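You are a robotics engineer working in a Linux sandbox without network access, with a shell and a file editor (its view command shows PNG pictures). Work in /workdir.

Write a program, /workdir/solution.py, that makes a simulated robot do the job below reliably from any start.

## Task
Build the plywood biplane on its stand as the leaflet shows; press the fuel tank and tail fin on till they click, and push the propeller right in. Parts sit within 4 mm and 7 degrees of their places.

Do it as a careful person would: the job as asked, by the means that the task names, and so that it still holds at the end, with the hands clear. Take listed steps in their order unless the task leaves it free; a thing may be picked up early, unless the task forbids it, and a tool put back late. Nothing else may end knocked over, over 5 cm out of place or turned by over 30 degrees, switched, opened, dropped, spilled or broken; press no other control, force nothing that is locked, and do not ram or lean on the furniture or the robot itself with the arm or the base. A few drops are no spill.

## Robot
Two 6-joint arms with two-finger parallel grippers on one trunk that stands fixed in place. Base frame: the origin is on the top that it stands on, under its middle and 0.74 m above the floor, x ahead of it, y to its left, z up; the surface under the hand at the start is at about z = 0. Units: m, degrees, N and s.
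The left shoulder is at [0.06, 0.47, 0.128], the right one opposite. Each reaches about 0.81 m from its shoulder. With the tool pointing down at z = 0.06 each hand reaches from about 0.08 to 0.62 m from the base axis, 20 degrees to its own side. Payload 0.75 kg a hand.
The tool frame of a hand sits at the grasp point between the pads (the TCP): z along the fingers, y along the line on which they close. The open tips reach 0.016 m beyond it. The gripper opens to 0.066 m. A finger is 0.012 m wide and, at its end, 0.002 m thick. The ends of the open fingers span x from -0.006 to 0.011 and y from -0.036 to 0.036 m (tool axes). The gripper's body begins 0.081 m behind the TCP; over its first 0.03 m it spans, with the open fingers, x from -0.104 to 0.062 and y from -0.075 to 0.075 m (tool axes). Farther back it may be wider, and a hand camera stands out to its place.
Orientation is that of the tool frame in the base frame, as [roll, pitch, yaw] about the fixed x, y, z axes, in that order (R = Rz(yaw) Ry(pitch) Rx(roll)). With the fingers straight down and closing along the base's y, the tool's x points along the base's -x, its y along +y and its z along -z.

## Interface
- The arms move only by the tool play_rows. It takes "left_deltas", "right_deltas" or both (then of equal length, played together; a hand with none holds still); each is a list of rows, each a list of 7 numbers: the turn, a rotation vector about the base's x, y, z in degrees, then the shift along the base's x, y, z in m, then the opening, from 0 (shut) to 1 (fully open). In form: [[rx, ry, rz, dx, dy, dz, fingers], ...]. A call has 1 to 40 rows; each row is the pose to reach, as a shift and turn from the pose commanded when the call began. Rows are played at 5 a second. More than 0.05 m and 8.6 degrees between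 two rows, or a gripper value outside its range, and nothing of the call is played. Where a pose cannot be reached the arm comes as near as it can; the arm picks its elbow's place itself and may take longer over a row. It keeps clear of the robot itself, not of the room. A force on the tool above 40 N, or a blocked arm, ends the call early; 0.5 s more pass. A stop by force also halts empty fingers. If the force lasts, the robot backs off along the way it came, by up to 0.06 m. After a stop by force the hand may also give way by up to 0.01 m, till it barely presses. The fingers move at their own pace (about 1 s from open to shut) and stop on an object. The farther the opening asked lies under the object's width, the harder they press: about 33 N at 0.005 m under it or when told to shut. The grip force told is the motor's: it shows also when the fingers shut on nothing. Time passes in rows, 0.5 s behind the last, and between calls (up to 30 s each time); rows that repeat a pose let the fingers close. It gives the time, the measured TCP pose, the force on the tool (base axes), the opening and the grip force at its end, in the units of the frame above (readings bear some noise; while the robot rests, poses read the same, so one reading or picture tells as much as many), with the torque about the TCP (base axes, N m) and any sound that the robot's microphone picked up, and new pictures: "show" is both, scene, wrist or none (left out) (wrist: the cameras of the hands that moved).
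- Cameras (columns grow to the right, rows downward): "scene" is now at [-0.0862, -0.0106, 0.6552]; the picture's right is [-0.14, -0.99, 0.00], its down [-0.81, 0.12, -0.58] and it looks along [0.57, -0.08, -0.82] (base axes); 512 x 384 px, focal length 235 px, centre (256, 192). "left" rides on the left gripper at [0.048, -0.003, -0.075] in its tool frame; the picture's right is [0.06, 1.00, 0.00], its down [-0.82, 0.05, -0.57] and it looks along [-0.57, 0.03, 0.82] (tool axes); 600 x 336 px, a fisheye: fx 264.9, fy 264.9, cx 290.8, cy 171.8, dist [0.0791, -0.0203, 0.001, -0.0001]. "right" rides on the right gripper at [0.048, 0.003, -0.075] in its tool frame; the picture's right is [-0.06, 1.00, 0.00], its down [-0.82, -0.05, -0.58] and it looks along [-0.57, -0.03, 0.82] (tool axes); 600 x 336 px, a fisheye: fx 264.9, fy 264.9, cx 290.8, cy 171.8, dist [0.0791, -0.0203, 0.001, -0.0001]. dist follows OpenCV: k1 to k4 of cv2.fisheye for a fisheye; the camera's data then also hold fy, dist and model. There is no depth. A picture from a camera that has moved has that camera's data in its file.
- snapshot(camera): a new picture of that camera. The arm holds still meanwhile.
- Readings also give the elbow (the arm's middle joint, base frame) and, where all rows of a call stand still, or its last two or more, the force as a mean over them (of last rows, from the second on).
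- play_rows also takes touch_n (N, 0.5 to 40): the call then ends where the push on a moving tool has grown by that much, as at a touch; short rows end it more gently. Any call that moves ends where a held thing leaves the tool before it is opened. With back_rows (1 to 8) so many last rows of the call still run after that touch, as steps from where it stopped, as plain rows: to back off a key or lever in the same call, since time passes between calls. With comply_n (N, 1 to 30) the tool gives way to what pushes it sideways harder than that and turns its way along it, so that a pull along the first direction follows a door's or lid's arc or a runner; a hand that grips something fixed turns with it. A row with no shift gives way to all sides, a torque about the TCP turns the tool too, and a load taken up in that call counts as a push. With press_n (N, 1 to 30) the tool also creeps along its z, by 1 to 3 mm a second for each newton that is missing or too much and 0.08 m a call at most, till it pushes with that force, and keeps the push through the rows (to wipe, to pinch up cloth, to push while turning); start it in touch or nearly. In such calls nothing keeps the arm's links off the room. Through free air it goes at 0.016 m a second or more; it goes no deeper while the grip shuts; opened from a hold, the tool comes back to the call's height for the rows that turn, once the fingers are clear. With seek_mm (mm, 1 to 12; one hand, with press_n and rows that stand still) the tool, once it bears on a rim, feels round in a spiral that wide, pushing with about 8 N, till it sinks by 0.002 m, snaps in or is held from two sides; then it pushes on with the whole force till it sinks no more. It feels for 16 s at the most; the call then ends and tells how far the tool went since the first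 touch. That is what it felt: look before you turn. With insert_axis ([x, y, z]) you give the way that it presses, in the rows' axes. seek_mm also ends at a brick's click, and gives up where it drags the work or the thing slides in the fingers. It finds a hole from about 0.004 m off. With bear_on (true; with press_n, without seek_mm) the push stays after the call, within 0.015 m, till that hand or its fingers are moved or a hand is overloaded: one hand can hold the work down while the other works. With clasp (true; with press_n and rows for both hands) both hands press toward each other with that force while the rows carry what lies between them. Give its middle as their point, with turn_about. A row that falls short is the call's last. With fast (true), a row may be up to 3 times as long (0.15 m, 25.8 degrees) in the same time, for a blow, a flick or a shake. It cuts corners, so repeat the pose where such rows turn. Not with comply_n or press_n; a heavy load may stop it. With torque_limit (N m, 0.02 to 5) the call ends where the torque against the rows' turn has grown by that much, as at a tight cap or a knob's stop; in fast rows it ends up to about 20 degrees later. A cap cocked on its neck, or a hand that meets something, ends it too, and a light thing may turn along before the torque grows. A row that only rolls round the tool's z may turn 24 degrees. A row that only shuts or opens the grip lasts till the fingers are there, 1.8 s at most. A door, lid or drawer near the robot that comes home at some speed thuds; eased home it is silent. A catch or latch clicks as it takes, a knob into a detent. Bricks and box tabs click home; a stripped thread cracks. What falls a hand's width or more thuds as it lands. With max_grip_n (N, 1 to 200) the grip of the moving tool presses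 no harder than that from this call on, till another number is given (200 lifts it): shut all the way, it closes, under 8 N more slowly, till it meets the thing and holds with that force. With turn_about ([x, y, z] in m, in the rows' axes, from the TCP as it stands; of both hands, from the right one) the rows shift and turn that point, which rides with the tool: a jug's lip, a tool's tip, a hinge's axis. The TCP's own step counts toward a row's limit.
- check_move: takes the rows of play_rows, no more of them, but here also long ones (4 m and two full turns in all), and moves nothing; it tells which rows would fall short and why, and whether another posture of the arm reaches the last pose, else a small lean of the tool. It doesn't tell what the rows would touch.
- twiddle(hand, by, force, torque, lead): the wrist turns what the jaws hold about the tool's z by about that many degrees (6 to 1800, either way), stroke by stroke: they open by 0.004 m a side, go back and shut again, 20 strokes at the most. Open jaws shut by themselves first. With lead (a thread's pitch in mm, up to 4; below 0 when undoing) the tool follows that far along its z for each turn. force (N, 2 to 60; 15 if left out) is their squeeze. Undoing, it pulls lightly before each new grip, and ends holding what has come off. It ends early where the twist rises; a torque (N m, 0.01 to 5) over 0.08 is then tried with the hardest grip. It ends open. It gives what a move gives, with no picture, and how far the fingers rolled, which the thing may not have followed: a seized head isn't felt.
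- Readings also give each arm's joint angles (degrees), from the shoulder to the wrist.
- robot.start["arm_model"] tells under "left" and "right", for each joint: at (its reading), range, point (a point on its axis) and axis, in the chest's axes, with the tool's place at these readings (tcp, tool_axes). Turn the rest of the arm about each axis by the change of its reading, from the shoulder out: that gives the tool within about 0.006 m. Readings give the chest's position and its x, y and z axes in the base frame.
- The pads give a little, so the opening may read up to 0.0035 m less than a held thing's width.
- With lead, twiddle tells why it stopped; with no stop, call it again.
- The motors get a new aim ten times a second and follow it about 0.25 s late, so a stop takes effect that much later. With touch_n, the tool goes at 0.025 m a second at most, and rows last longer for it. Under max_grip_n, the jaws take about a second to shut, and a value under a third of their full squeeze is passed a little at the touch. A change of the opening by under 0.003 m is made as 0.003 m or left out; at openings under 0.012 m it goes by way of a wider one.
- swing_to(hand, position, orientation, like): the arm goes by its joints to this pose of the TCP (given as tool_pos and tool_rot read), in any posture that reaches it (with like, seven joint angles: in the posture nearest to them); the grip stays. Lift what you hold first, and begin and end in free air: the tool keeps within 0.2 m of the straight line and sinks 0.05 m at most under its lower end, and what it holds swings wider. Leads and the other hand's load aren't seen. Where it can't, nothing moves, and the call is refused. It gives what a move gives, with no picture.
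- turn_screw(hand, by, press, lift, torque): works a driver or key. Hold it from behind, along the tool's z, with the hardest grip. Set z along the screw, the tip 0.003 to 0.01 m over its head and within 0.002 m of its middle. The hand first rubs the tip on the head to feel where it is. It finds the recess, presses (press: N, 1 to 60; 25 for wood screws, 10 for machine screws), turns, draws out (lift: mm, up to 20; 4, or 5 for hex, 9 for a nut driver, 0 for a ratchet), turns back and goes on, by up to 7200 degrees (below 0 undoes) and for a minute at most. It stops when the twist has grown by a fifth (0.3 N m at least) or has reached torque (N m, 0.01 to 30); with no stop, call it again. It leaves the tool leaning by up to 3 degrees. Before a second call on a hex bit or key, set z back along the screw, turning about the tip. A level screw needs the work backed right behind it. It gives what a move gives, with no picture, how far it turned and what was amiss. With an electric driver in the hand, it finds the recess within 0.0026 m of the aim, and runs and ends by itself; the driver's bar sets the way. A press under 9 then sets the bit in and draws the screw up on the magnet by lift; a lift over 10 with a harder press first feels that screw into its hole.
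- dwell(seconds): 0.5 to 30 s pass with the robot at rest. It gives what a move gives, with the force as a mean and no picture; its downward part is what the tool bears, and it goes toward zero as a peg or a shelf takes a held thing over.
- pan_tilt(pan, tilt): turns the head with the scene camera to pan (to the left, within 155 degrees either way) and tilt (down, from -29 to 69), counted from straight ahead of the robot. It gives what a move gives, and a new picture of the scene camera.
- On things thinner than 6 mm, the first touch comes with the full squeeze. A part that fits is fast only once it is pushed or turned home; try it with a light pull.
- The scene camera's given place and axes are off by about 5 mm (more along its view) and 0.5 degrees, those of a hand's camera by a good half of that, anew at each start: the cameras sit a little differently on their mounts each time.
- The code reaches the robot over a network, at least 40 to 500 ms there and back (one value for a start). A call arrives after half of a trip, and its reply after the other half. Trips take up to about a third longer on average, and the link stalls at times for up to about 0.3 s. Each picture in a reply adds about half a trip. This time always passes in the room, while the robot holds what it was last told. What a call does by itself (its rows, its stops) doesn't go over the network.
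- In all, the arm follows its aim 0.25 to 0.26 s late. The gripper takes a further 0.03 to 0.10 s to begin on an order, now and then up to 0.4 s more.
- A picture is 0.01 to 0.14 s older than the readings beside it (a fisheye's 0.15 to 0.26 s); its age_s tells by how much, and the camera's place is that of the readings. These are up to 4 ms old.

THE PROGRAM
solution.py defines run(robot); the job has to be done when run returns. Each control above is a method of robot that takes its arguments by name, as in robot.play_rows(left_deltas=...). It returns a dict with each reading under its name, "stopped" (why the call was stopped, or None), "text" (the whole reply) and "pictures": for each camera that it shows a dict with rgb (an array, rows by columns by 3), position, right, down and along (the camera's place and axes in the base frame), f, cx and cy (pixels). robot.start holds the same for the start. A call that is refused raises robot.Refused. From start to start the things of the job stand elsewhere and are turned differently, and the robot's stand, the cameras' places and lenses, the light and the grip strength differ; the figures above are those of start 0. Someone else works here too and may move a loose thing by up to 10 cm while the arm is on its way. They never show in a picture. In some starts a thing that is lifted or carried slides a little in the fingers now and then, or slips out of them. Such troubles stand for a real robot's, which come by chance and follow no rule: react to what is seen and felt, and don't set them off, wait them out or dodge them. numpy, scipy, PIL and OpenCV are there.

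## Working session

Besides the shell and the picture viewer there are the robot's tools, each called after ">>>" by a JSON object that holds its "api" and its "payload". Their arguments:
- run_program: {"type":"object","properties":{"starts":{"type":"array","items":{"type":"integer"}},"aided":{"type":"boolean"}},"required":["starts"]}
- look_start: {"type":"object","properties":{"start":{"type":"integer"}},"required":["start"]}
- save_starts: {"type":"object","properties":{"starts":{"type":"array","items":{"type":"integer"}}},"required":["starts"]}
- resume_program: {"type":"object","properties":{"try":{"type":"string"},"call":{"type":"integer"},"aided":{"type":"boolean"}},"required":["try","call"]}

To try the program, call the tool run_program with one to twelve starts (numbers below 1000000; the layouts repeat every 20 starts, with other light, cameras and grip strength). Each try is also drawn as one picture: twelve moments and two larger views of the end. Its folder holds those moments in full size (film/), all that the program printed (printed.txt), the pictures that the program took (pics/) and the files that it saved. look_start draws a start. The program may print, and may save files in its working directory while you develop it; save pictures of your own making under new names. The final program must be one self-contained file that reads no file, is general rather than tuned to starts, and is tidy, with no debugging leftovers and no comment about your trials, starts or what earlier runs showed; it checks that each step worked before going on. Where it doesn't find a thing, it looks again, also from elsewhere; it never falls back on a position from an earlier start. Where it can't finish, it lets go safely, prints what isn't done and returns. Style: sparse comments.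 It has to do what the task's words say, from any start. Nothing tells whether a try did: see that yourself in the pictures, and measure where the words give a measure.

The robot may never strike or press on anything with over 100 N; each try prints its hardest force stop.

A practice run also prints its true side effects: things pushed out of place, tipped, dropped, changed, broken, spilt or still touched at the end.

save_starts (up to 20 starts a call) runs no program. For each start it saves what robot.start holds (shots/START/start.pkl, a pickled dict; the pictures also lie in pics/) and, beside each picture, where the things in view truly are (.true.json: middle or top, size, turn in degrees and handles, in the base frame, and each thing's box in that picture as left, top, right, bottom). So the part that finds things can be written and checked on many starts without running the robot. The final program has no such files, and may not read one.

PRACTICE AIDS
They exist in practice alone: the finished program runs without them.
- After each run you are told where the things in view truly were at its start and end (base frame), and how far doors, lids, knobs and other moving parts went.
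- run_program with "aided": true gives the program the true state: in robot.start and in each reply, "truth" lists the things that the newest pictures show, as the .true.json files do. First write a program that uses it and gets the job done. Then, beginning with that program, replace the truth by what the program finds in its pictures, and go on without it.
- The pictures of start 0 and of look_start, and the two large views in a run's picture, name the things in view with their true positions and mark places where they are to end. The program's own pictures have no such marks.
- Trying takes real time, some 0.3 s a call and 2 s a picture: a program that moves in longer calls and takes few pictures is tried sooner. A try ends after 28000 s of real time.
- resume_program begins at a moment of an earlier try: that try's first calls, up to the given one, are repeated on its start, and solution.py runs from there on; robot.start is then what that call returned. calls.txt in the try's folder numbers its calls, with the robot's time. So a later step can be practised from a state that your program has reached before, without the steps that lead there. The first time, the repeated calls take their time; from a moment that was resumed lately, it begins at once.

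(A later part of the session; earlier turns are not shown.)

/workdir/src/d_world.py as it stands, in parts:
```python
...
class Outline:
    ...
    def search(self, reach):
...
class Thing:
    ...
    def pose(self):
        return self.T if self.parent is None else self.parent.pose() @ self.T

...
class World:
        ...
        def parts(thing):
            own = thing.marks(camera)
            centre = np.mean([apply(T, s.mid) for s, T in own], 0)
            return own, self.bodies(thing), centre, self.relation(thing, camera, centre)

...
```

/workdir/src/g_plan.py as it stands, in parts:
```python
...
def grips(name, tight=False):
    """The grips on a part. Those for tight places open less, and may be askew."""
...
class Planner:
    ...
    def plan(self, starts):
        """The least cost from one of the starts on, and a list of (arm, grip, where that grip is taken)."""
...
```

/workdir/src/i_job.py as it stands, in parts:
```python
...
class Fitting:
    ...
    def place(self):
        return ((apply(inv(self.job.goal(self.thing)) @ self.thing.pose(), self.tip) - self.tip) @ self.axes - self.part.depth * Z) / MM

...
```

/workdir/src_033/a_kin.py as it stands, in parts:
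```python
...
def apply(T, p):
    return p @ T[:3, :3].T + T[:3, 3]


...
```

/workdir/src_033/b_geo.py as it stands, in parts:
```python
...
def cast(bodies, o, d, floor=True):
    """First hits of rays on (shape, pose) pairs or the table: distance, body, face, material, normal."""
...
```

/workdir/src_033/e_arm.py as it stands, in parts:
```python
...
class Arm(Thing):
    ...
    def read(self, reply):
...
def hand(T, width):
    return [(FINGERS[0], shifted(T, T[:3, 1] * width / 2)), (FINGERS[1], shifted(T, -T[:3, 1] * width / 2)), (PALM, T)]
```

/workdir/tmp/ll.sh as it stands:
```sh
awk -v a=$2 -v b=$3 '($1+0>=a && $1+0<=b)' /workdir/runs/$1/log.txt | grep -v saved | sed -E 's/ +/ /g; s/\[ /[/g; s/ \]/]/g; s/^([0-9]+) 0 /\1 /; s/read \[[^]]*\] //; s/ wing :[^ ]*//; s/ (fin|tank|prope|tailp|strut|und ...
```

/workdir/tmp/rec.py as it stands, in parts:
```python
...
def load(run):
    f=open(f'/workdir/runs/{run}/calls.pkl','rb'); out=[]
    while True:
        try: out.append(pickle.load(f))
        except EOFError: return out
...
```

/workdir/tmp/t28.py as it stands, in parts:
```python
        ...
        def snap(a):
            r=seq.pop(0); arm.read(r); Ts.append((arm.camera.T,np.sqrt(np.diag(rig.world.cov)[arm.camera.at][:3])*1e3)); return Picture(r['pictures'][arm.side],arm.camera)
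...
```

View /workdir/tmp/o.png

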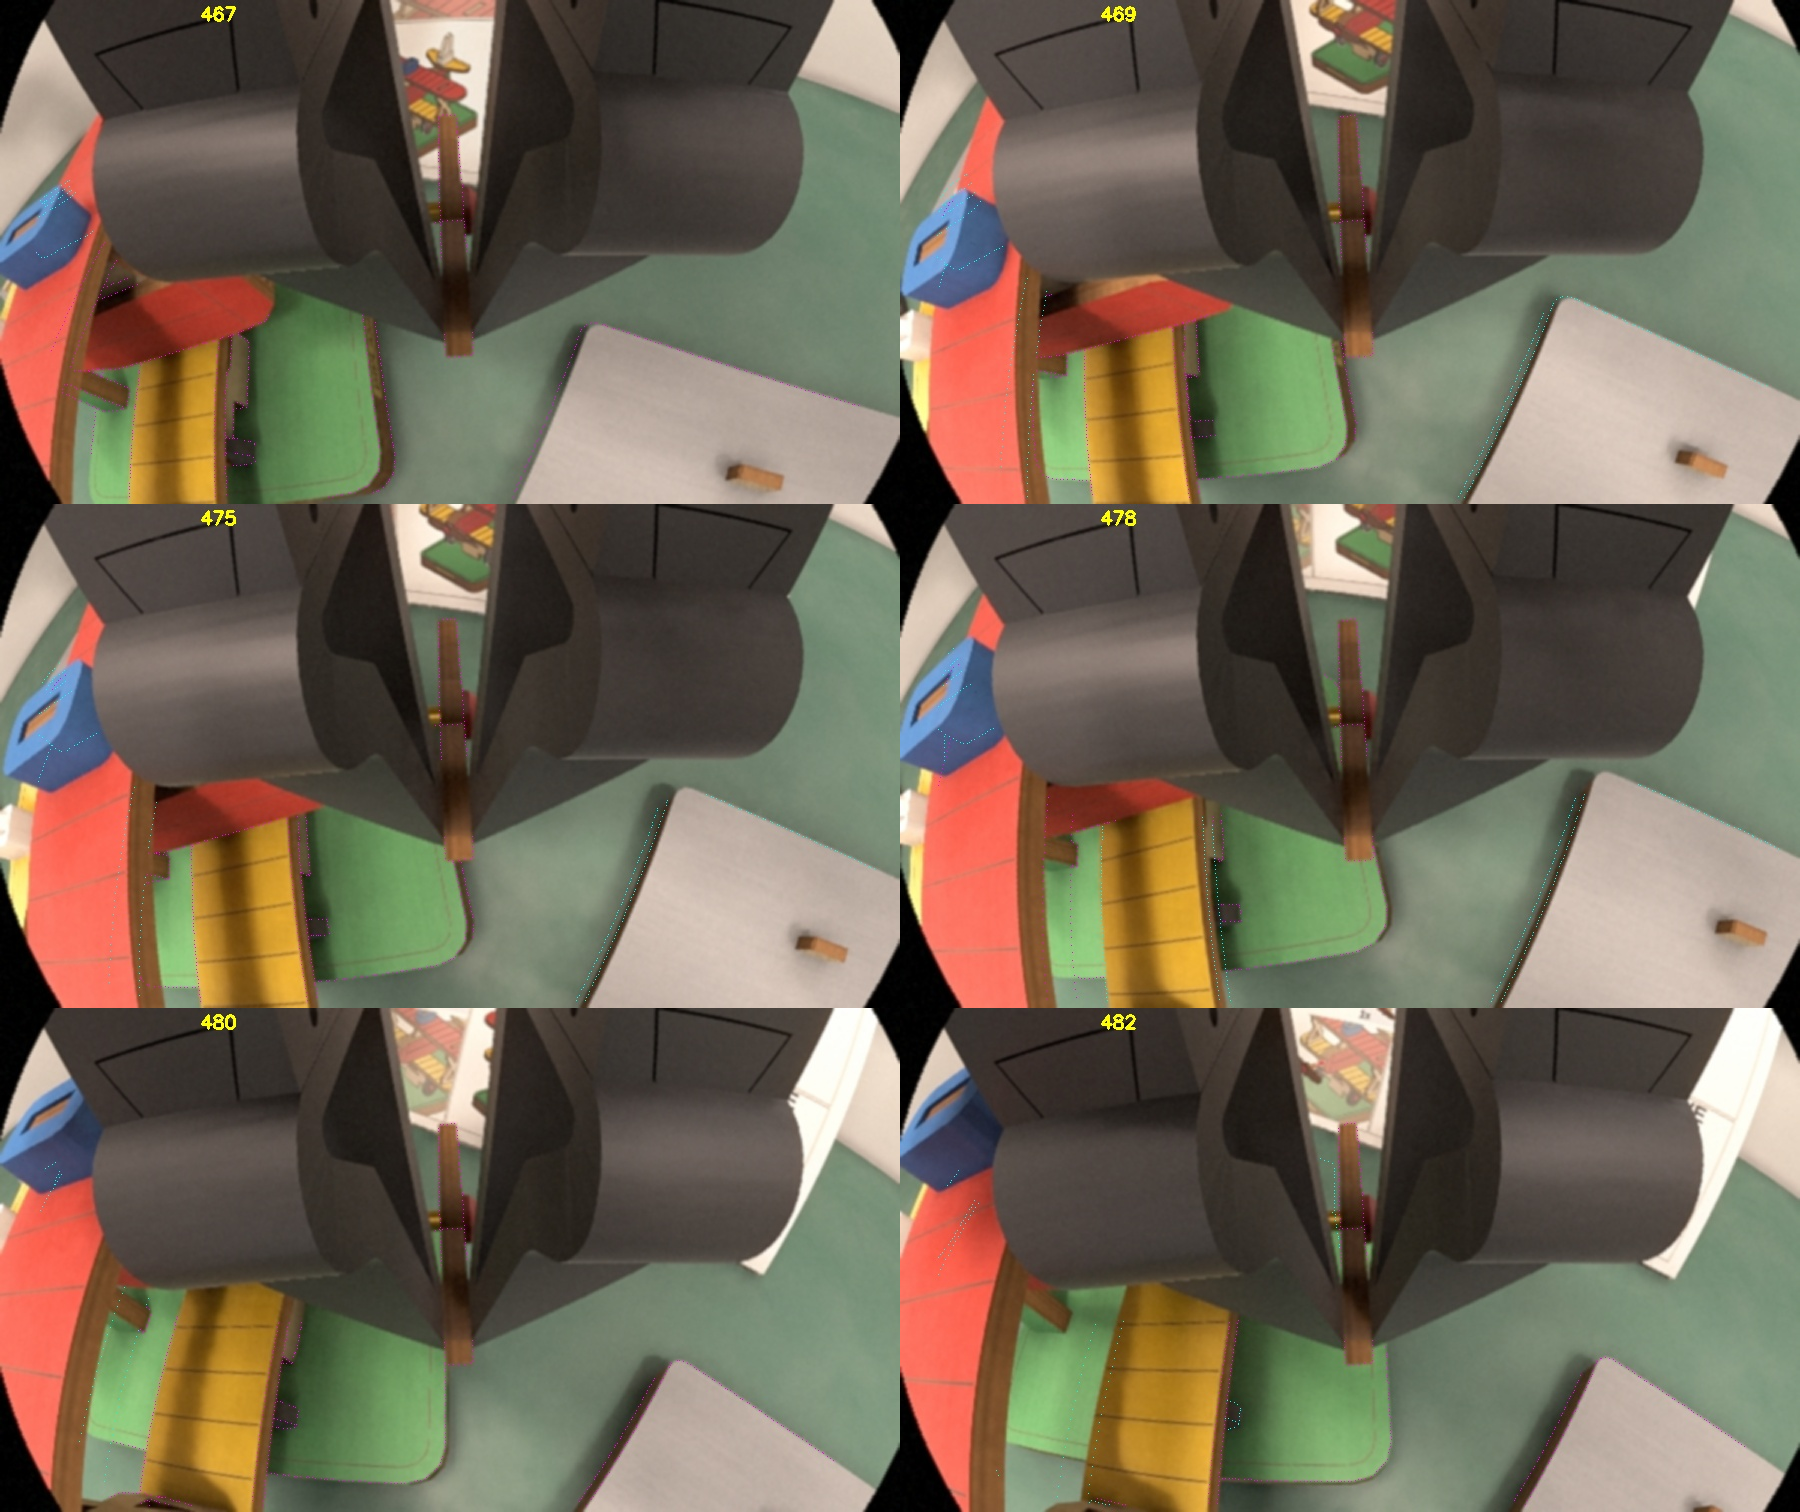

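```bash
cd /workdir; cat src/d_world.py
```

```text
from c_parts import *
# ---------------------------------------------------------------- pictures

def tones(rgb):
    v = np.log(rgb + 8.)
    return np.stack([v[..., 0] - v[..., 1], v[..., 2] - v[..., 1], v.mean(-1)], -1)


LEVELS = tones(np.stack(np.meshgrid(*[((np.arange(40) + .5) / 2.5) ** 2] * 3, indexing='ij'), -1).reshape(-1, 3)).astype(np.float32)


def colour_table(mat):
    """How unlike each colour is to each material, in a light that gives the mat this colour.

    A second table also allows for warm shade and strong glare.
    """
    def unlike(shades):
        cost = np.inf
        for t in tones(np.minimum(shades, 255)).astype(np.float32):
            chroma = .045 + .085 * np.hypot(t[0], t[1]) + 2 * np.exp(-t[2])
            bleached = 7 * max(1 - abs(t[0] / tones(mat)[0]) / .7, 0) * (not strict)
            cost = np.minimum(cost, (LEVELS - t) ** 2 @ np.float32([chroma ** -2, chroma ** -2, .16 ** -2]) + bleached)
        return cost / 2

    strict, odd = [], []
    for colour, darkest, brightest in COLOURS.values():
        shades = np.outer(np.geomspace(darkest, brightest, 9), np.array(colour) * mat / COLOURS['mat'][0])
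        sheen = np.maximum(shades.max(1, keepdims=True) - 230, 0) * .45 + shades.mean(1, keepdims=True) * .1
        odd.append(unlike(np.vstack([shades[:-1] * [.7, .6, .42], shades[-2] + np.outer((60, 95, 130), (.9, 1, 1.2))])) + 1.5)
        strict.append(unlike(np.vstack([shades, shades + sheen])))
    return np.transpose(strict), np.minimum(strict, odd).T


class Picture:
    def __init__(self, data, camera):
        self.camera, self.lens = camera, data.get('dist')
        self.f, self.c = data['f'], np.array([data['cx'], data['cy']]) - .5
        self.image = cv2.GaussianBlur(np.asarray(data['rgb'], np.float32), (0, 0), .7)
        self.size = np.array(self.image.shape[1::-1])
        some = self.image[::3, ::3].reshape(-1, 3)
        tone, centre = tones(some), tones(camera.mat)
        for width in (.15, .09, .07):
            mat = (norm(tone[:, :2] - centre[:2], axis=1) < width) & (tone[:, 0] < -.08) & (tone[:, 2] > 4)
            centre = np.median(tone[mat], 0) if mat.any() else centre
        # A small patch of mat may lie in shadow, and says little about the light.
        trust, mat = min(4 * mat.mean(), 1), np.percentile(some[mat], 60, axis=0) if mat.sum() > 800 else camera.mat
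        camera.level = camera.level or mat[1]
        mat = mat * (camera.level / mat[1]) ** (1 - trust)
        if camera.table is None or abs(np.log(mat / camera.mat)).max() > .12:
            camera.mat, camera.table = mat, colour_table(mat)
        self.table, self.lenient = camera.table

    def bend(self, a):
        return a * np.polyval([*self.lens[::-1], 1], a * a)

    def project(self, p):
        if self.lens is None:
            return p[..., :2] / np.maximum(p[..., 2:], 1e-3) * self.f + self.c
        r = np.hypot(p[..., 0], p[..., 1]) + 1e-12
        return p[..., :2] * (self.f * self.bend(np.minimum(np.arctan2(r, p[..., 2]), 1.7)) / r)[..., None] + self.c

    def rays(self, uv):
        v = (uv - self.c) / self.f
        r, angles = norm(v, axis=-1) + 1e-12, np.linspace(0, 1.7, 400)
        a = np.arctan(r) if self.lens is None else np.interp(r, self.bend(angles), angles)
        return np.concatenate([v * (np.sin(a) / r)[..., None], np.cos(a)[..., None]], -1)

    def within(self, uv, rim=4):
        inside = ((uv > rim) & (uv < self.size - 1 - rim)).all(-1)
        return inside if self.lens is None else inside & (norm(uv - self.c, axis=-1) < 285)

    def sample(self, uv):
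        flat = uv.reshape(len(uv), -1, 2).astype(np.float32)
        return cv2.remap(self.image, flat[..., 0], flat[..., 1], cv2.INTER_LINEAR, borderMode=cv2.BORDER_REPLICATE).reshape(*uv.shape[:-1], 3)

    @staticmethod
    def index(rgb):
        return (np.sqrt(rgb) * 2.5).astype(int) @ [1600, 40, 1]


class Outline:
    """Points on the edges of a thing that the camera should see, and the edges that the picture has near them."""

    def __init__(self, picture, view, own, others, centre, spacing=4.):
        bodies, eye, rows = own + others, view[:3, 3], []
        for i, (s, T) in enumerate(own):
            v = (eye - T[:3, 3]) @ T[:3, :3] - s.p
            first, second = (v * s.n1).sum(1) > 0, (v * s.n2).sum(1) > 0
            k = np.flatnonzero((first != second) | (first & s.crease))
            M = inv(view) @ T
            p = apply(M, s.p[k])
            uv, depth = picture.project(p), norm(p, axis=1)
            t = (picture.project(p + 1e-4 * s.t[k] @ M[:3, :3].T) - uv) * 1e4
            scale = norm(t, axis=1) + 1e-9
            run = np.floor(np.cumsum(scale * s.gap[k]) / spacing)
            m = picture.within(uv) & (p[:, 2] > .005) & (np.diff(run, prepend=0) > 0) & (scale * depth > .25 * picture.f)
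            rows.append((p[m], uv[m], (t / scale[:, None])[m], depth[m], s.line[k[m]] + 1000 * i))
        p, uv, t, depth, line = (np.concatenate(c) for c in zip(*rows))
        n = t[:, ::-1] * [1, -1]
        probes = picture.rays(uv[:, None] + n[:, None] * np.array([-2.6, -.15, .15, 2.6])[:, None]).reshape(-1, 3)
        far, body, face, material, normal = (a.reshape(len(p), 4, *a.shape[1:]) for a in cast(bodies, eye, probes @ view[:3, :3].T))
        mine = (body >= 0) & (body < len(own))

        def alike(a, b):
            return (material[:, a] == material[:, b]) & ((normal[:, a] * normal[:, b]).sum(1) > .75)

        m = (far[:, 1:3].min(1) > depth - .8 * MM) & mine[:, 1:3].any(1) & ~alike(1, 2) & ~alike(0, 3)
        m &= ~((material == DARK) & ~mine & (far < depth[:, None])).any(1)
        self.picture, self.count = picture, m.sum()
        self.uv, self.n, self.t, self.depth, self.line = uv[m], n[m], t[m], depth[m], line[m]
        self.material, self.up, self.mine = material[m][:, ::3], normal[m][:, ::3, 2], mine[m][:, ::3]
        self.clean = (alike(0, 1) & alike(2, 3))[m]
        self.plain = (self.material[:, 0] != self.material[:, 1]) | (abs(self.up[:, 0] - self.up[:, 1]) > .5)
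        slope = np.stack([((picture.project(p[m] + 1e-5 * a) - self.uv) * self.n).sum(1) * 1e5 for a in view[:3, :3]], 1)
        self.slope = np.c_[slope, np.cross(apply(view, p[m]) - centre, slope)]

    def search(self, reach):
        s = np.arange(-reach - 2.5, reach + 2.6, .5)
        uv = self.uv[:, None, None] + self.n[:, None, None] * s[:, None, None] + self.t[:, None, None] * np.array([-1.2, 0, 1.2])[:, None]
        rgb = self.picture.sample(uv).mean(2)
        step = rgb[:, 6:-2] - rgb[:, 2:-6]
        size = norm(step, axis=2)
        contrast = size / np.sqrt(rgb[:, 4:-4].mean(2) + 20)
        index, floor = Picture.index(rgb), np.where(self.mine, .1, .4)
        worth = contrast ** 2 / (contrast ** 2 + 1.)
        for side, cut in enumerate((slice(0, -8), slice(8, None))):
            unlike = self.picture.lenient[index[:, cut], self.material[:, side, None]]
            worth = worth * (floor[:, side, None] + (1 - floor[:, side, None]) / (1 + (unlike / 4) ** 2))
        light = np.log(np.array([np.mean(c[0]) for c in COLOURS.values()])[self.material] * (.55 + .45 * np.maximum(self.up, 0))) @ [-1, 1]
        worth = np.where(step.sum(2) * light[:, None] < -.4 * abs(step.sum(2)), worth * .3, worth)
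        a, b, c = size[:, :-2], size[:, 1:-1], size[:, 2:]
        worth = np.where((b >= a) & (b > c), worth[:, 1:-1], 0)
        place = s[5:-5] + .25 * np.clip((a - c) / np.minimum(a - 2 * b + c, -1e-6), -1, 1)
        best = np.argsort(-worth, axis=1)[:, :2 + int(reach / 6)]
        self.worth, self.place = np.take_along_axis(worth, best, 1), np.take_along_axis(place, best, 1)
        crowd = np.bincount(self.line)[self.line]
        self.weight = np.where(self.clean, 1, .2) / (.3 ** 2 + crowd * (.15 ** 2 + (.07 * MM * self.picture.f / self.depth) ** 2))
        self.vote = np.where(self.clean, 1, .4) * np.where(self.plain, 1, .3)

    def pull(self, motions, radius):
        """For each trial motion and point: how well it finds an edge, and where."""
        w = self.worth * np.exp(-.5 * ((self.place - (motions @ self.slope.T)[..., None]) / radius) ** 2)
        return w.sum(-1), (w * self.place).sum(-1) / (w.sum(-1) + 1e-9)

    def equations(self, motions, radius):
        found, place = self.pull(motions, radius)
        w = found / (found + .15) * (self.weight if radius < 1.5 else self.vote * min(1, 60 / self.count) / radius ** 2)
        weighted = w[:, None] * self.slope.T
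        return weighted @ self.slope, (weighted @ place[..., None])[..., 0]

    def support(self, motions, radius=1.):
        found = self.pull(motions, radius)[0]
        return np.minimum(found / .5, 1) @ self.vote / self.vote.sum()


class Fit:
    """The pose near the expected one at which a thing's edges lie best on the picture's."""

    def __init__(self, picture, own, others, centre, cov):
        view, stiff = picture.camera.pose(), np.linalg.inv(cov)
        noise = np.random.default_rng(0).normal(size=(150, 6)) @ np.linalg.cholesky(cov).T
        self.motion, self.support, self.score, self.count, self.information = np.zeros(6), 0, 0, 0, np.zeros((6, 6))
        for narrowing in (1, .3, .08, .02):
            M = nudged(pose(p=centre), self.motion) @ pose(p=-centre)
            edges = Outline(picture, view, [(s, M @ T) for s, T in own], others, centre + self.motion[:3])
            if edges.count < 12:
                self.support = self.score = self.count = 0
                return
            sigma = narrowing * np.sqrt(((edges.slope @ cov) * edges.slope).sum(1).mean())
            edges.search(np.clip(round(3 * sigma), 3, 45))
            trials = np.vstack([np.zeros(6), noise[:int(min(150, 6 * sigma ** 2))] * narrowing * 1.2])
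            for radius in [*np.geomspace(max(sigma / 2.5, 1.6), 1.6, 2 + int(min(sigma / 2, 4))), 1.1, .9]:
                H, b = edges.equations(trials, radius)
                trials = np.linalg.solve(H + stiff, (b - stiff @ self.motion)[..., None])[..., 0]
                total = trials + self.motion
                score = edges.support(trials, radius) - .15 / min(edges.count, 60) * ((total @ stiff) * total).sum(1)
                keep = np.argsort(-score)[:max(4, len(trials) // 2)]
                trials, H, score = trials[keep], H[keep], score[keep]
            self.motion, self.information, self.count = self.motion + trials[0], H[0], edges.count
            self.support, self.score = edges.support(trials[:1])[0], score[0]
            if abs(edges.slope @ trials[0]).max() < 2.5:
                return


# ---------------------------------------------------------------- what is known of the room

class Thing:
    """Something with an uncertain pose on its parent."""

    def __init__(self, world, name, T, cov, parent=None):
        self.world, self.name, self.T, self.parent = world, name, T, parent
        self.shape, self.at = SHAPES.get(name), world.add(self, cov)
        self.fit, self.seen, self.found = None, False, True

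    def pose(self):
        return self.T if self.parent is None else self.parent.pose() @ self.T

    def centre(self):
        return apply(self.pose(), self.shape.mid)

    def bodies(self):
        return [(self.shape, self.pose())] if self.shape and self.known() else []

    def known(self):
        return self.found and (self.parent is None or self.parent.known())

    def on(self, other):
        return self.parent is not None and (self.parent is other or self.parent.on(other))

    def marks(self, camera):
        """The bodies whose edges this camera is to follow."""
        return self.bodies() if self.name != 'leaflet' else []

    def frame(self):
        return about(self.pose()[:3, 3]) @ np.kron(np.eye(2), np.eye(3) if self.parent is None else self.parent.pose()[:3, :3])

    def jacobian(self):
        J = np.zeros((6, len(self.world.cov))) if self.parent is None else self.parent.jacobian()
        J[:, self.at] += self.frame()
        return J

    def correct(self, x):
        self.T = nudged(self.T, x)

    def loosen(self, cov, frame=None):
        """Adds uncertainty that is given in the axes of a frame and about its origin."""
        frame = self.pose() if frame is None else frame
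        A = np.linalg.solve(self.frame(), about(frame[:3, 3]) @ np.kron(np.eye(2), frame[:3, :3]))
        self.world.cov[self.at, self.at] += A @ cov @ A.T

    def doubt(self):
        """How it may have moved unnoticed: a covariance and its frame."""
        if self.parent is None:
            loose = self.shape.radius < .1 or self.name.endswith('wing')
            return spread(np.array([3, 3, 1 if loose else .01]), np.array([2, 2, 4] if loose else [.02, .02, 1.5])), pose(p=self.pose()[:3, 3])
        if self.parent.shape is None:
            return spread(np.array([1.5, .5, 1.5]), np.array([1.5, 4, 1.5])), self.parent.pose() @ pose(p=PAD)
        return spread(1.5, 2), self.pose()

    def reset(self, T, cov, parent=None):
        self.T, self.parent, P = T, parent, self.world.cov
        P[self.at], P[:, self.at] = 0, 0
        P[self.at, self.at] = cov

    def relax(self, T, cov, keep):
        """Forgets part of what is known of how it lies within its play round T."""
        self.T, P = nudged(T, keep * between(T, self.T)), self.world.cov
        P[self.at] *= keep
        P[:, self.at] *= keep
        P[self.at, self.at] += (1 - keep ** 2) * cov

    def attach(self, parent, relabel=np.eye(4)):
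        T, J, F = self.pose() @ relabel, self.jacobian(), np.eye(len(self.world.cov))
        self.T, self.parent = T if parent is None else inv(parent.pose()) @ T, parent
        F[self.at] = np.linalg.solve(self.frame(), J if parent is None else J - parent.jacobian())
        self.world.cov = F @ self.world.cov @ F.T


class Camera(Thing):
    mat, table, level = np.array(COLOURS['mat'][0], float), None, None

    @staticmethod
    def stated(data):
        U, _, V = np.linalg.svd(np.array([data['right'], data['down'], data['along']], float).T)
        return pose(U @ V, data['position'])


class World:
    def __init__(self):
        self.things, self.cov, self.mat = [], np.zeros((0, 0)), np.array([[-.02, -.62], [.67, .56]])

    def add(self, thing, cov):
        n = len(self.cov)
        self.cov = np.pad(self.cov, (0, len(cov)))
        self.cov[n:, n:] = cov
        self.things.append(thing)
        return slice(n, n + len(cov))

    def bodies(self, *without):
        return [b for t in self.things if t not in without for b in t.bodies()]

    def correct(self, x):
        for thing in self.things:
            thing.correct(x[thing.at])

    def relation(self, thing, other, point):
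        """How the errors move one thing against another, about a point."""
        return about(-point) @ (thing.jacobian() - other.jacobian())

    def constrain(self, G, error, cov):
        gain = self.cov @ G.T @ np.linalg.inv(G @ self.cov @ G.T + cov)
        self.correct(gain @ error)
        self.cov = self.cov - gain @ G @ self.cov

    def observe(self, picture, focus=()):
        """Fits the things in view one by one, the surest first, and then all together."""
        camera, queue, seen = picture.camera, [], []
        for thing in self.things:
            thing.fit, thing.seen = None, False
            own = thing.marks(camera)
            if own:
                p = np.vstack([apply(inv(camera.pose()) @ T, s.skin[::3]) for s, T in own])
                uv = picture.project(p)
                uv = uv[picture.within(uv, -15) & (p[:, 2] > 0)]
                extent = np.ptp(uv, axis=0).mean() if len(uv) > 4 else 0
                if extent > (8 if thing in focus else 28):
                    queue.append((thing is not camera.parent, thing in focus and thing.shape.radius < .08, -extent, len(queue), thing))
        before, moved = self.cov.copy(), np.zeros(len(self.cov))

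        def parts(thing):
            own = thing.marks(camera)
            centre = np.mean([apply(T, s.mid) for s, T in own], 0)
            return own, self.bodies(thing), centre, self.relation(thing, camera, centre)

        for *_, thing in sorted(queue):
            own, others, centre, G = parts(thing)
            S = G @ self.cov @ G.T + spread(.03, .02)
            fit = Fit(picture, own, others, centre, S)
            for scale, enough in ((1, .93), (9, .65)) if thing in focus else ():
                if fit.support > enough:
                    break
                calm, (cov, frame) = self.cov.copy(), thing.doubt()
                thing.loosen(cov * scale, frame)
                wider = G @ self.cov @ G.T + spread(.03, .02)
                second = Fit(picture, own, others, centre, wider)
                if second.score > max(fit.score + .05, .5) and second.count > .6 * fit.count:
                    fit, S, before = second, wider, before + self.cov - calm
                else:
                    self.cov = calm
            thing.fit, thing.seen = fit, fit.support > (.45 if thing in focus else .55)
            if thing.seen:
                gain = self.cov @ G.T @ np.linalg.inv(S)
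                self.correct(gain @ fit.motion)
                moved += gain @ fit.motion
                self.cov = self.cov - gain @ (S - np.linalg.inv(np.linalg.inv(S) + fit.information / 3)) @ gain.T
                seen.append(thing)
        rows = []
        for thing in seen:
            own, others, centre, G = parts(thing)
            edges = Outline(picture, camera.pose(), own, others, centre, 3.)
            if edges.count > 10:
                edges.search(3)
                rows.append((edges, G))
        x, gain = np.zeros(len(before)), np.eye(len(before))
        for radius in (1.2, 1., .8, .8):
            H, b = np.zeros_like(before), np.zeros_like(x)
            for edges, G in rows:
                Hk, bk = edges.equations((G @ x)[None], radius)
                H, b = H + G.T @ Hk[0] @ G, b + G.T @ bk[0]
            gain = np.linalg.inv(np.eye(len(x)) + before @ H)
            x = gain @ (before @ b - moved)
        self.correct(x)
        self.cov = (gain @ before + before @ gain.T) / 2
```

```bash
cd /workdir; cat > tmp/t41.py <<'E'
import glob,re,sys
# per fitting: plan, bearer's edge count at the last hover look, number of looks, withdraws
on={'undercarriage':'stand','lower wing':'under','fuselage':'under','strut':'lower','upper wing':'fusel','tank':'fusel','tailplane':'fusel','fin':'fusel','propeller':'fusel'}
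part=sys.argv[1]
for r in sorted(glob.glob('/workdir/runs/03[0-9]_*/log.txt')):
    L=open(r).read().split('\n'); plan=None; rec=None; look=''
    for l in L:
        m=re.match(r'\d+ \d+  plan (\D+) [\d.inf]+ ',l)
        if m: plan=(m.group(1),l[m.end():].strip())
        if ' look ' in l: look=l
        if 'stage' in l and plan and plan[0]==part:
            c=re.search(r'\*%s:([\d.]+)/(\d+)'%on[part],look); c=(float(c.group(1)),int(c.group(2))) if c else (0,0)
            if rec is None: rec=dict(plan=plan[1],c=[],w=0)
            rec['c'].append(c)
        if rec and 'withdraw' in l: rec['w']+=1
        if rec and ('DONE' in l or 'TROUBLE' in l):
            cs=sorted(x[1] for x in rec['c'])
            print(r.split('/')[3][:12].ljust(12),re.sub(r"[\[\]()',]|\.0\b",'',rec['plan'])[-34:].ljust(34),'n',len(cs),'edges',cs[0],cs[len(cs)//2],'sup %.2f'%min(x[0] for x in rec['c']),'w',rec['w'],'TROUBLE' if 'TROUBLE' in l else ''); rec=None
E
python3 tmp/t41.py propeller
```

```text
031_start44  left 6 -32 -8 10 -0.1 0 1          n 8 edges 105 129 sup 0.59 w 0 
031_start45  left 6 -19 -9 8 0.2 -0 1           n 6 edges 102 117 sup 0.69 w 0 
031_start46  right 6 32 -9 11 -0 -0 -1          n 6 edges 101 128 sup 0.64 w 0 
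031_start47  right 6 33 -9 11 -0 -0 -1          n 11 edges 108 123 sup 0.60 w 0 
031_start52  right 6 33 -9 10 0 -0 -1           n 20 edges 102 123 sup 0.65 w 2 
031_start54  right 6 -30 -9 8 0 0 -1            n 8 edges 0 46 sup 0.00 w 0 
031_start57  right 6 -30 -9 10 0.2 -0 -1        n 16 edges 12 43 sup 0.54 w 1 
031_start58  right 6 32 -8 10 -0 0 -1           n 6 edges 0 34 sup 0.00 w 0 
031_start59  right 6 31 -8 12 0 -0 -1           n 9 edges 65 113 sup 0.76 w 0 
034_start102 left 6 -21 -9 7 0.3 -0 -0.9        n 7 edges 69 127 sup 0.62 w 0 
034_start104 right 6 19 -9 11 -0.5 -0 -0.8      n 8 edges 109 149 sup 0.55 w 0 
034_start105 left 6 -20 -9 9 0.3 -0.1 1         n 7 edges 101 136 sup 0.74 w 0 
034_start107 right 6 37 -8 19 -0.3 0 -0.9       n 8 edges 86 135 sup 0.70 w 0 
034_start109 right 6 32 -8 10 0.1 0.1 -1        n 16 edges 0 134 sup 0.00 w 1 
034_start112 right 6 33 -9 9 0 -0 -1            n 16 edges 87 122 sup 0.69 w 1 
034_start80  right 6 -17 -9 9 0.3 0 -1          n 9 edges 28 79 sup 0.71 w 0 
034_start81  right 6 31 -8 10 -0 0 -1           n 12 edges 23 35 sup 0.63 w 1 
034_start83  right 6 -30 -8 10 0.5 0 -0.9       n 15 edges 0 71 sup 0.00 w 1 
034_start86  right 6 32 -9 11 0 0 -1            n 9 edges 104 119 sup 0.49 w 0 
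034_start94  right 6 -32 -8 9 0 0 -1            n 8 edges 0 42 sup 0.00 w 0 
034_start99  right 6 -31 -8 10 0.1 0 -1         n 11 edges 0 29 sup 0.00 w 0 
035_start121 right 6 32 -8 9 -0 0 -1            n 15 edges 0 34 sup 0.00 w 1 
035_start122 left 6 -21 -9 9 0.3 -0 -1          n 8 edges 94 112 sup 0.77 w 0 
035_start123 right 6 -32 -8 10 0.3 0 -1         n 10 edges 24 31 sup 0.78 w 0 
035_start125 left 6 -18 -8 6 0.3 -0 0.9         n 11 edges 21 70 sup 0.76 w 0 
035_start126 right 6 32 -9 11 -0 -0 -1          n 7 edges 94 118 sup 0.67 w 0 
035_start127 right 6 33 -8 10 0 0 -1            n 9 edges 0 139 sup 0.00 w 0 
035_start128 right 6 -31 -9 12 -0 -0 -1         n 7 edges 101 118 sup 0.75 w 0 
035_start130 right 6 22 -8 12 -0.5 0 -0.9       n 7 edges 100 143 sup 0.73 w 0 
035_start134 right 6 -31 -8 9 0 0 -1            n 8 edges 0 27 sup 0.00 w 0 TROUBLE
035_start135 right 6 33 -8 10 0 -0 -1           n 8 edges 0 0 sup 0.00 w 0 
035_start139 right 6 -31 -8 10 0 0 -1           n 13 edges 0 20 sup 0.00 w 1 
```

```bash
cd /workdir; for p in undercarriage "lower wing" fuselage strut "upper wing" tank tailplane fin; do echo "== $p: $(python3 tmp/t41.py "$p" | wc -l) fittings, withdraws $(python3 tmp/t41.py "$p" | grep -vc 'w 0')"; python3 tmp/t41.py "$p" | awk '{for(i=1;i<=NF;i++) if($i=="edges" && ($(i+2)<45 || $NF=="TROUBLE")) print}' | head -12; done
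```

```text
== undercarriage: 35 fittings, withdraws 0
== lower wing: 35 fittings, withdraws 3
031_start41  left 42 -0 0 3 -0 -0 -1            n 8 edges 0 13 sup 0.00 w 0 
031_start43  left 42 -0 3 5 -0 0 -1             n 8 edges 0 18 sup 0.00 w 0 
031_start44  left 42 0 -0 2 -0 0 -1             n 7 edges 0 0 sup 0.00 w 0 
031_start45  left 42 -0 -0 3 -0 0 -1            n 7 edges 0 12 sup 0.00 w 0 
031_start46  left 42 55 0 2 0 0 -1              n 7 edges 0 0 sup 0.00 w 0 
031_start47  left 42 0 -0 3 -0 0 -1             n 7 edges 0 15 sup 0.00 w 0 
031_start52  left 42 0 -0 3 0 0 1               n 7 edges 0 16 sup 0.00 w 0 
031_start54  left 42 2 -0 2 -0 -0 -1            n 14 edges 0 15 sup 0.00 w 1 
031_start57  left 42 -1 -0 3 -0 0 -1            n 7 edges 0 16 sup 0.00 w 0 
031_start58  left 42 0 -0 3 -0 0 -1             n 7 edges 0 0 sup 0.00 w 0 
031_start59  left 42 1 -0 4 -0.3 0 -1           n 6 edges 14 24 sup 0.53 w 0 
034_start102 left 42 0 -0 3 -0 0 -1             n 7 edges 0 14 sup 0.00 w 0 
== fuselage: 35 fittings, withdraws 1
031_start41  left 18 0 -27 25 0 0.3 -1          n 5 edges 0 0 sup 0.00 w 0 
031_start43  left 18 -3 -32 23 -0 -0 -1         n 5 edges 0 0 sup 0.00 w 0 
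031_start44  right 18 -0 -29 23 0 -0 -1         n 7 edges 0 0 sup 0.00 w 0 
031_start45  right 18 -0 -30 24 -0 -0.3 -1      n 6 edges 0 17 sup 0.00 w 0 
031_start46  right 18 -0 -30 24 0 0.3 -1        n 9 edges 0 0 sup 0.00 w 0 
031_start47  right 18 0 -28 24 0 0 -1           n 8 edges 0 0 sup 0.00 w 0 
031_start52  right 18 -0 -29 24 0 0 -1          n 8 edges 0 0 sup 0.00 w 0 
031_start54  right 18 -0 -28 23 0 0.5 -0.9      n 8 edges 0 0 sup 0.00 w 0 
031_start57  right 18 0 -29 23 0 -0.5 -0.9      n 6 edges 0 32 sup 0.00 w 0 
031_start58  left 18 0 -29 22 0 0 -1            n 8 edges 0 13 sup 0.00 w 0 
031_start59  right 18 0 -29 24 0 0 -1           n 8 edges 0 0 sup 0.00 w 0 
034_start102 right 18 0 -29 23 0 -0.3 -1        n 6 edges 0 26 sup 0.00 w 0 
== strut: 72 fittings, withdraws 7
031_start41  right 36 -1 0 51 -0.5 -0 -0.9      n 8 edges 17 49 sup 0.70 w 0 TROUBLE
031_start58  left 36 0 0 54 0.9 0 -0.5          n 5 edges 0 12 sup 0.00 w 0 
034_start102 right 6 -0 -2 55 -0 0.5 -0.8       n 5 edges 93 180 sup 0.70 w 0 TROUBLE
034_start81  right 36 -2 0 52 -0.5 -0 -0.9      n 3 edges 47 63 sup 0.78 w 0 TROUBLE
034_start81  right 36 -2 0 52 -0.5 -0 -0.9      n 4 edges 22 70 sup 0.78 w 0 TROUBLE
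035_start121 right 36 -0 -0 52 -0.5 0 -0.9      n 5 edges 20 44 sup 0.86 w 0 
== upper wing: 37 fittings, withdraws 1
031_start43  left 48 -0 3 4 -0 0 -1             n 8 edges 129 220 sup 0.86 w 0 TROUBLE
034_start105 left 48 -0 -0 3 0.3 0 -1           n 2 edges 72 148 sup 0.94 w 0 TROUBLE
034_start105 left 48 0 0 4 -0.3 -0 -1           n 1 edges 97 97 sup 0.95 w 0 TROUBLE
034_start105 left 48 0 -0 4 -0.3 -0 -1          n 1 edges 84 84 sup 0.96 w 0 TROUBLE
== tank: 33 fittings, withdraws 1
031_start43  left 20 3 9 15 -0 0.5 -0.9         n 9 edges 87 126 sup 0.73 w 0 TROUBLE
031_start59  right 20 -0 -9 8 -0 0.7 -0.7       n 8 edges 122 159 sup 0.81 w 0 TROUBLE
== tailplane: 35 fittings, withdraws 4
031_start43  left 34 0 -2 5 0 -0 -1             n 46 edges 108 173 sup 0.47 w 5 TROUBLE
031_start43  left 34 0 -2 4 -0 -0 -1            n 50 edges 124 166 sup 0.46 w 5 TROUBLE
031_start43  left 34 0 -2 4 -0 -0 -1            n 50 edges 116 165 sup 0.48 w 5 TROUBLE
== fin: 37 fittings, withdraws 5
031_start44  right 6 -0 6 21 -0 -0 -1           n 7 edges 22 25 sup 0.91 w 0 
031_start46  left 6 0 8 35 -0 0 -1              n 9 edges 18 21 sup 0.82 w 0 
031_start52  right 6 -0 2 21 0 0.5 -0.9         n 9 edges 15 22 sup 0.55 w 0 
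031_start57  right 6 0 2 22 -0 -0.5 -0.9        n 9 edges 18 20 sup 0.65 w 0 
031_start58  right 28 0 -1 8 -0.7 -0 -0.7       n 7 edges 26 39 sup 0.77 w 0 
031_start59  right 6 -0 7 20 0 0 -1             n 8 edges 21 24 sup 0.86 w 0 
034_start104 right 6 0 4 22 0 -0 -1             n 7 edges 27 28 sup 0.85 w 0 
034_start107 right 6 -0 3 23 -0 0.5 -0.9        n 5 edges 0 17 sup 0.00 w 0 
034_start112 left 28 -1 -1 10 -0.9 -0 -0.5      n 14 edges 0 32 sup 0.00 w 1 
034_start80  left 6 0 1 21 -0 -0 -1             n 6 edges 31 44 sup 0.82 w 0 
034_start83  right 6 0 2 23 -0 -0 -1            n 5 edges 38 43 sup 0.40 w 0 
034_start86  left 6 -0 4 34 -0 -0 -1            n 8 edges 22 24 sup 0.81 w 0 
```

```bash
cd /workdir; export OMP_NUM_THREADS=1; cat > tmp/t42.py <<'E'
import sys,os,pickle; sys.path[:0]=['/workdir/src','/workdir/tmp']
from i_job import *
n0,job=pickle.load(open('/workdir/runs/035_start127/state_0.pkl','rb'))
for t in job.world.things: t.shape=SHAPES.get(t.name)
cam=job.rig.arms[1].camera.T; R=float(sys.argv[1])*MM
for k,thing in enumerate(job.parts):
    if k==4 or thing.name not in sys.argv[2:] and len(sys.argv)>2: continue
    part=PARTS[thing.name]; model=[(job.stand.shape,pose())]+[(p.shape,p.place) for p in job.parts[:k]]
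    pts=np.vstack([apply(T,s.skin) for s,T in model]); pts=pts[norm(pts-apply(thing.place,part.mouth[:3,3]+part.out*part.depth),axis=1)<R]; pts=pts[::len(pts)//60+1]
    rows={}
    for g in grips(thing.name):
        T=thing.place@g.T
        if T[2,2]>-.69 or g.cost>3: continue
        C=T@cam; p=apply(inv(C),pts); d=norm(p,axis=1); ang=np.arccos(p[:,2]/d)[:,None]*p[:,:2]/norm(p[:,:2],axis=1)[:,None]
        vis=(abs(ang)<[1,.6]).all(1)&(cast(hand(T,g.width)[:2],C[:3,3],(pts-C[:3,3])/d[:,None],False)[0]>d)
        side=int(np.sign((T[:3,0]*[1,1,0]).sum()))
        rows.setdefault((round(g.width*1e3),*(apply(g.T,PAD)*1e3).round().astype(int).tolist(),side),[]).append('%2d'%(vis.mean()*100))
    print(thing.name,len(pts))
    for r,v in rows.items():
        if 'wing' in thing.name and r[3]!=3: continue
        print('  ',r,' '.join(v))
E
python3 tmp/t42.py 35 propeller fin strut "lower wing" fuselage
```

```text
lower wing 50
   (42, 0, 0, 3, -1) 100 100 100 100 100 100 100
   (42, 0, 0, 3, 1) 100 100 100 100 100 100 100
   (42, -25, 0, 3, -1) 100 100 100 100 100 100
   (42, -25, 0, 3, 1) 100 100 100 100 100 100 100
   (42, 25, 0, 3, -1) 100 100 100 100 100 100 100
   (42, 25, 0, 3, 1) 100 100 100 100 100 100
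   (42, -55, 0, 3, -1) 100 100 100 100 100 100
   (42, -55, 0, 3, 1) 86 48 32 28 32 50 64
   (42, 55, 0, 3, -1) 64 44 30 26 28 48 82
   (42, 55, 0, 3, 1) 100 100 100 100 100 100
fuselage 58
   (18, 0, -62, 22, 1) 63 62 70 81 96 100 91
   (18, 0, -62, 22, -1) 84 77 84 94 100
   (18, 0, -29, 24, 1) 100 91 86 81 82 72
   (18, 0, -29, 24, -1) 86 87 91 98 100 100
   (18, 0, -10, 22, 1) 100 89 84 82 75 72 79
   (18, 0, -10, 22, -1) 87 89 96 100 98 87 89
   (18, 0, 10, 17, 1) 89 79 74 79 86 91 91
   (18, 0, 10, 17, -1) 100 100 77 62 55 51 55
   (18, 0, 35, 20, 1) 86 79 87 96 100 100
   (18, 0, 35, 20, -1) 94 60 22 13  1  1 10
   (6, 0, -29, 46, 1) 77 100 100 93 72 51 43
   (6, 0, -29, 46, -1) 51 60 74 91 100 100 74
strut 48
   (6, 0, 0, 54, 1) 66 100 100 91 77 62 41
   (6, 0, 0, 54, -1) 43 60 70 89 100 97 72
   (36, 0, 0, 52, -1) 93 100 100 100 100 100 100
   (36, 0, 0, 52, 1) 100 100 100 100 100 95 75
   (6, 0, 0, 32, 1) 100 100 95 81 72 70 60
   (6, 0, 0, 32, -1) 56 62 68 75 89 100 100
   (36, 0, 0, 12, -1) 91 91 89 85 85 83 83
   (36, 0, 0, 12, 1) 81 85 87 85 85 87 89
   (6, 0, 0, 10, 1) 83 77 72 75 72 75 75
   (6, 0, 0, 10, -1) 64 64 68 68 68 68 79
fin 52
   (6, 0, 2, 22, 1) 96 96 78 63 51 50 53
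   (6, 0, 2, 22, -1) 57 67 76 82 98 100 100
   (28, 0, -1, 9, -1) 96 80
   (28, 0, -1, 8, 1) 78 90 92 94 94
   (28, 0, -1, 8, -1) 90 82 80 86 84
   (28, 0, -1, 9, 1) 92 98
   (16, 0, -1, 9, 1) 94 88
   (16, 0, -1, 8, -1) 88 92 90 90 94
   (16, 0, -1, 8, 1) 86 84 86 88 90
   (16, 0, -1, 9, -1) 90 96
   (6, 0, 7, 33, 1) 100 100 86 63 53 51 57
   (6, 0, 7, 33, -1) 53 75 84 100 100 100 88
propeller 38
   (6, -19, -8, 10, -1) 50 47 44 47 39
   (6, -19, -8, 10, 1) 92 100 100 100 94
   (6, 19, -8, 10, -1) 89 100 100 100 97
   (6, 19, -8, 10, 1) 36 39 50 63 73
   (6, -32, -8, 10, -1) 47 39 42 36 39 39 39
   (6, -32, -8, 10, 1) 100 100 100 100 100 100 89
   (6, 32, -8, 10, -1) 84 94 100 100 100 100 100
   (6, 32, -8, 10, 1) 44 50 47 44 42 47 65
```

```bash
cd /workdir; cat > tmp/t43.py <<'E'
import glob,re,sys,collections,numpy as np
lat=collections.defaultdict(list); snap=collections.defaultdict(list)
num=lambda s:[float(x) for x in s.split()]
for r in sorted(glob.glob('/workdir/runs/0[23][0-9]_*/log.txt')):
    if r.split('/')[3]<'026': continue
    L=open(r).read().split('\n'); plan=None; prev=None; pressed=False
    for l in L:
        m=re.match(r'\d+ \d+  plan (\D+) [\d.inf]+ ',l)
        if m: plan=m.group(1); pressed=False; g=l[m.end():]
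        m=re.match(r'(\d+) \d+ +stage \[(.*?)\] read .* seen \[(.*?)\]',l)
        if m:
            st,seen=num(m.group(2)),num(m.group(3))
            if prev and prev[1][3]==1 and st[3]==0 and st[2]<0: lat[plan].append((max(map(abs,prev[2][:2])),r.split('/')[3],prev[0]))
            prev=(int(m.group(1)),st,seen)
        if '> press' in l: pressed=True
        if re.search('heard.*(snap|click)',l) and plan in('tank','fin'): snap[plan].append('P' if pressed else int(l.split()[0])-prev[0])
        if 'passed its limit' in l: print(r.split('/')[3],l.split()[0],plan,int(l.split()[0])-prev[0],g[-45:])
for k,v in lat.items(): print(k,len(v),np.percentile([x[0] for x in v],[50,90]).round(1),sorted(v)[-4:])
for k,v in snap.items(): print(k,collections.Counter(v))
E
python3 tmp/t43.py
```

```text
031_start41 279 strut 56 eft', 6, [0.0, 0.0, 32.0], [0.0, 0.7, -0.7])]
031_start41 279 strut 56 eft', 6, [0.0, 0.0, 32.0], [0.0, 0.7, -0.7])]
031_start43 299 upper wing 22 ', 48, [1.0, -2.0, -2.0], [0.0, -0.0, -1.0])]
031_start43 299 upper wing 22 ', 48, [1.0, -2.0, -2.0], [0.0, -0.0, -1.0])]
031_start43 311 tank 34 eft', 20, [0.0, 9.0, 8.0], [0.1, 0.3, -1.0])]
031_start43 311 tank 34 eft', 20, [0.0, 9.0, 8.0], [0.1, 0.3, -1.0])]
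035_start134 326 fin 3 , 28, [-2.0, -1.0, 8.0], [-0.9, -0.0, -0.5])]
035_start134 326 fin 3 , 28, [-2.0, -1.0, 8.0], [-0.9, -0.0, -0.5])]
035_start134 365 fin 3 , 28, [-2.0, -1.0, 5.0], [-0.9, -0.0, -0.5])]
035_start134 365 fin 3 , 28, [-2.0, -1.0, 5.0], [-0.9, -0.0, -0.5])]
undercarriage 47 [0.4 0.5] [(0.6, '026_start31', 56), (0.6, '031_start46', 56), (0.8, '026_start33', 62), (0.8, '034_start112', 59)]
lower wing 49 [1.6 3. ] [(3.0, '035_start122', 152), (3.2, '034_start102', 99), (3.6, '031_start43', 101), (5.7, '035_start120', 120)]
fuselage 47 [0.6 1. ] [(1.2, '034_start104', 134), (1.2, '034_start105', 149), (1.2, '035_start125', 132), (1.3, '026_start24', 126)]
strut 97 [0.5 1.6] [(2.4, '031_start57', 142), (3.1, '026_start36', 193), (4.3, '035_start126', 185), (8.6, '035_start139', 175)]
upper wing 47 [0.4 0.6] [(0.6, '035_start135', 295), (0.7, '026_start22', 236), (0.8, '031_start47', 213), (0.9, '026_start31', 241)]
tank 45 [0.3 0.7] [(0.8, '031_start58', 269), (0.8, '035_start127', 253), (2.8, '034_start102', 371), (5.9, '031_start43', 345)]
tailplane 59 [0.5 1.1] [(1.7, '035_start128', 337), (2.3, '026_start21', 459), (2.3, '031_start43', 504), (8.8, '034_start109', 345)]
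fin 47 [0.5 0.8] [(0.8, '035_start134', 441), (1.0, '031_start52', 346), (1.2, '026_start36', 410), (1.3, '031_start57', 334)]
propeller 44 [1.  2.9] [(3.3, '031_start52', 406), (4.1, '034_start109', 449), (6.8, '035_start134', 478), (7.9, '026_start24', 444)]
tank Counter({1: 34, 2: 9, 'P': 1})
fin Counter({1: 29, 2: 15})
```

```bash
cd /workdir; for a in "035_start120 118 126" "035_start139 173 186" "035_start126 183 192" "034_start109 447 456" "026_start24 442 452"; do echo "== $a"; W=120 bash tmp/ll.sh $a | grep -v look; done
```

```text
== 035_start120 118 126
120 stage [-0.6 0.6 -1. 1. -0.2 0.2 -2.] seen [5.7 0.2 -4.6] rot [-0.9 1.6 5.8] S [248.4 -14.6]
122 stage [2.8 0.1 -5.1 0. -0.1 0.1 -2.] seen [5.3 -0.3 -3.2] rot [-0.2 1.7 -0.4] S [248.1 -14.2]
124 stage [0. 0. -19. 0. -0. -0. -2.5] seen [-0. -0.5 -18.6] rot [-0.7 0.2 -1.3] S [248.2 -14.2]
== 035_start139 173 186
173 stage [-1.5 -4.6 -2.5 1. -0.2 -0.2 -2.] seen [0.8 1. -2.9] rot [-2. -0.8 1.8] S [275.9 -49.7]
175 stage [-3.1 -6.4 -2.5 1. -0.2 -0.2 -2.] seen [-0.5 -8.6 -2.4] rot [-1.3 -3.7 2.4] S [268.9 -49.5]
177 stage [-0.3 -4.3 -2.9 0. -0.1 -0.1 -2.] seen [-1.6 0.2 -0.7] rot [2.3 -2.1 -0.4] S [275.4 -50.1]
179 stage [0 0 10 0 0 0 0] seen [0.3 1.1 7.6] rot [0.7 -0. 0.8] S [275.6 -50.2]
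179 > withdraw strut 
181 stage [2.6 -2.6 14. 1. 0. 0. 0.] seen [3.4 -3.1 9.7] rot [0.8 2.4 0.] S [275.7 -50.1]
183 stage [2.6 -2.6 4. 1. 0. 0. 0.] seen [2.9 -2.3 2.1] rot [1. 2.2 0.1] S [275.6 -50.]
186 stage [-0.6 0.6 -2.5 1. -0.2 0.2 -2.] seen [0.3 -0.1 -2.6] rot [3.3 -3. -1.4] S [275.4 -50.4]
== 035_start126 183 192
185 stage [0.6 0.6 -2.5 1. 0.2 0.2 -2.] seen [4.3 -0.1 -7.1] rot [-2.4 1.2 0.7] S [299.3 56.2]
187 stage [2.1 -0.1 -7.6 0. 0.1 0.1 -2.] seen [4.8 -0.7 -4.4] rot [-0.2 -6.4 -0.6] S [299.6 56.]
189 stage [0. 0. -6. 0. -0. -0. -2.5] seen [-0.6 0.2 -6.] rot [-0.8 -1.8 1.3] S [299.6 56.]
== 034_start109 447 456
447 stage [-1.1 -2.5 -1. 1. -0.2 -0.2 -2.] seen [-0.5 2.9 -1.6] rot [0.6 2. 1.7] S [295.4 -95.1]
449 stage [-1.4 -4.5 -1. 1. -0.2 -0.2 -2.] seen [-0.6 4.1 -2.] rot [-1. 0.1 0.2] S [295. -94.6]
451 stage [-0.3 2. -2.5 0. -0.1 -0.1 -2.] seen [-1.3 5.2 -3.5] rot [-0.8 0.8 -0.2] S [295.2 -94.2]
453 stage [0. 0. -22. 0. -0. -0. -2.5] seen [-0.7 5.8 -21.8] rot [-3.1 1. -0.7] S [295.4 -94.9]
== 026_start24 442 452
442 stage [2.6 4.6 -1. 1. 0.2 0.2 -2.] seen [-0.2 -2.2 -2.6] rot [1.7 -1.2 -1.9] S [246.5 -57.6]
444 stage [3.6 6.6 -1. 1. 0.2 0.2 -2.] seen [1.4 7.9 -3.6] rot [-1.1 -1.7 -1.6] S [246. -58.3]
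446 stage [0.7 4. -4.1 0. 0.1 0.1 -2.] seen [0.1 -1.4 -6.3] rot [2.7 -4.5 0.2] S [245.6 -58.5]
448 stage [0. 0. -22. 0. -0. -0. -2.5] seen [-0.2 -2.6 -21.6] rot [-0. 0.8 1.4] S [245.7 -59.4]
```

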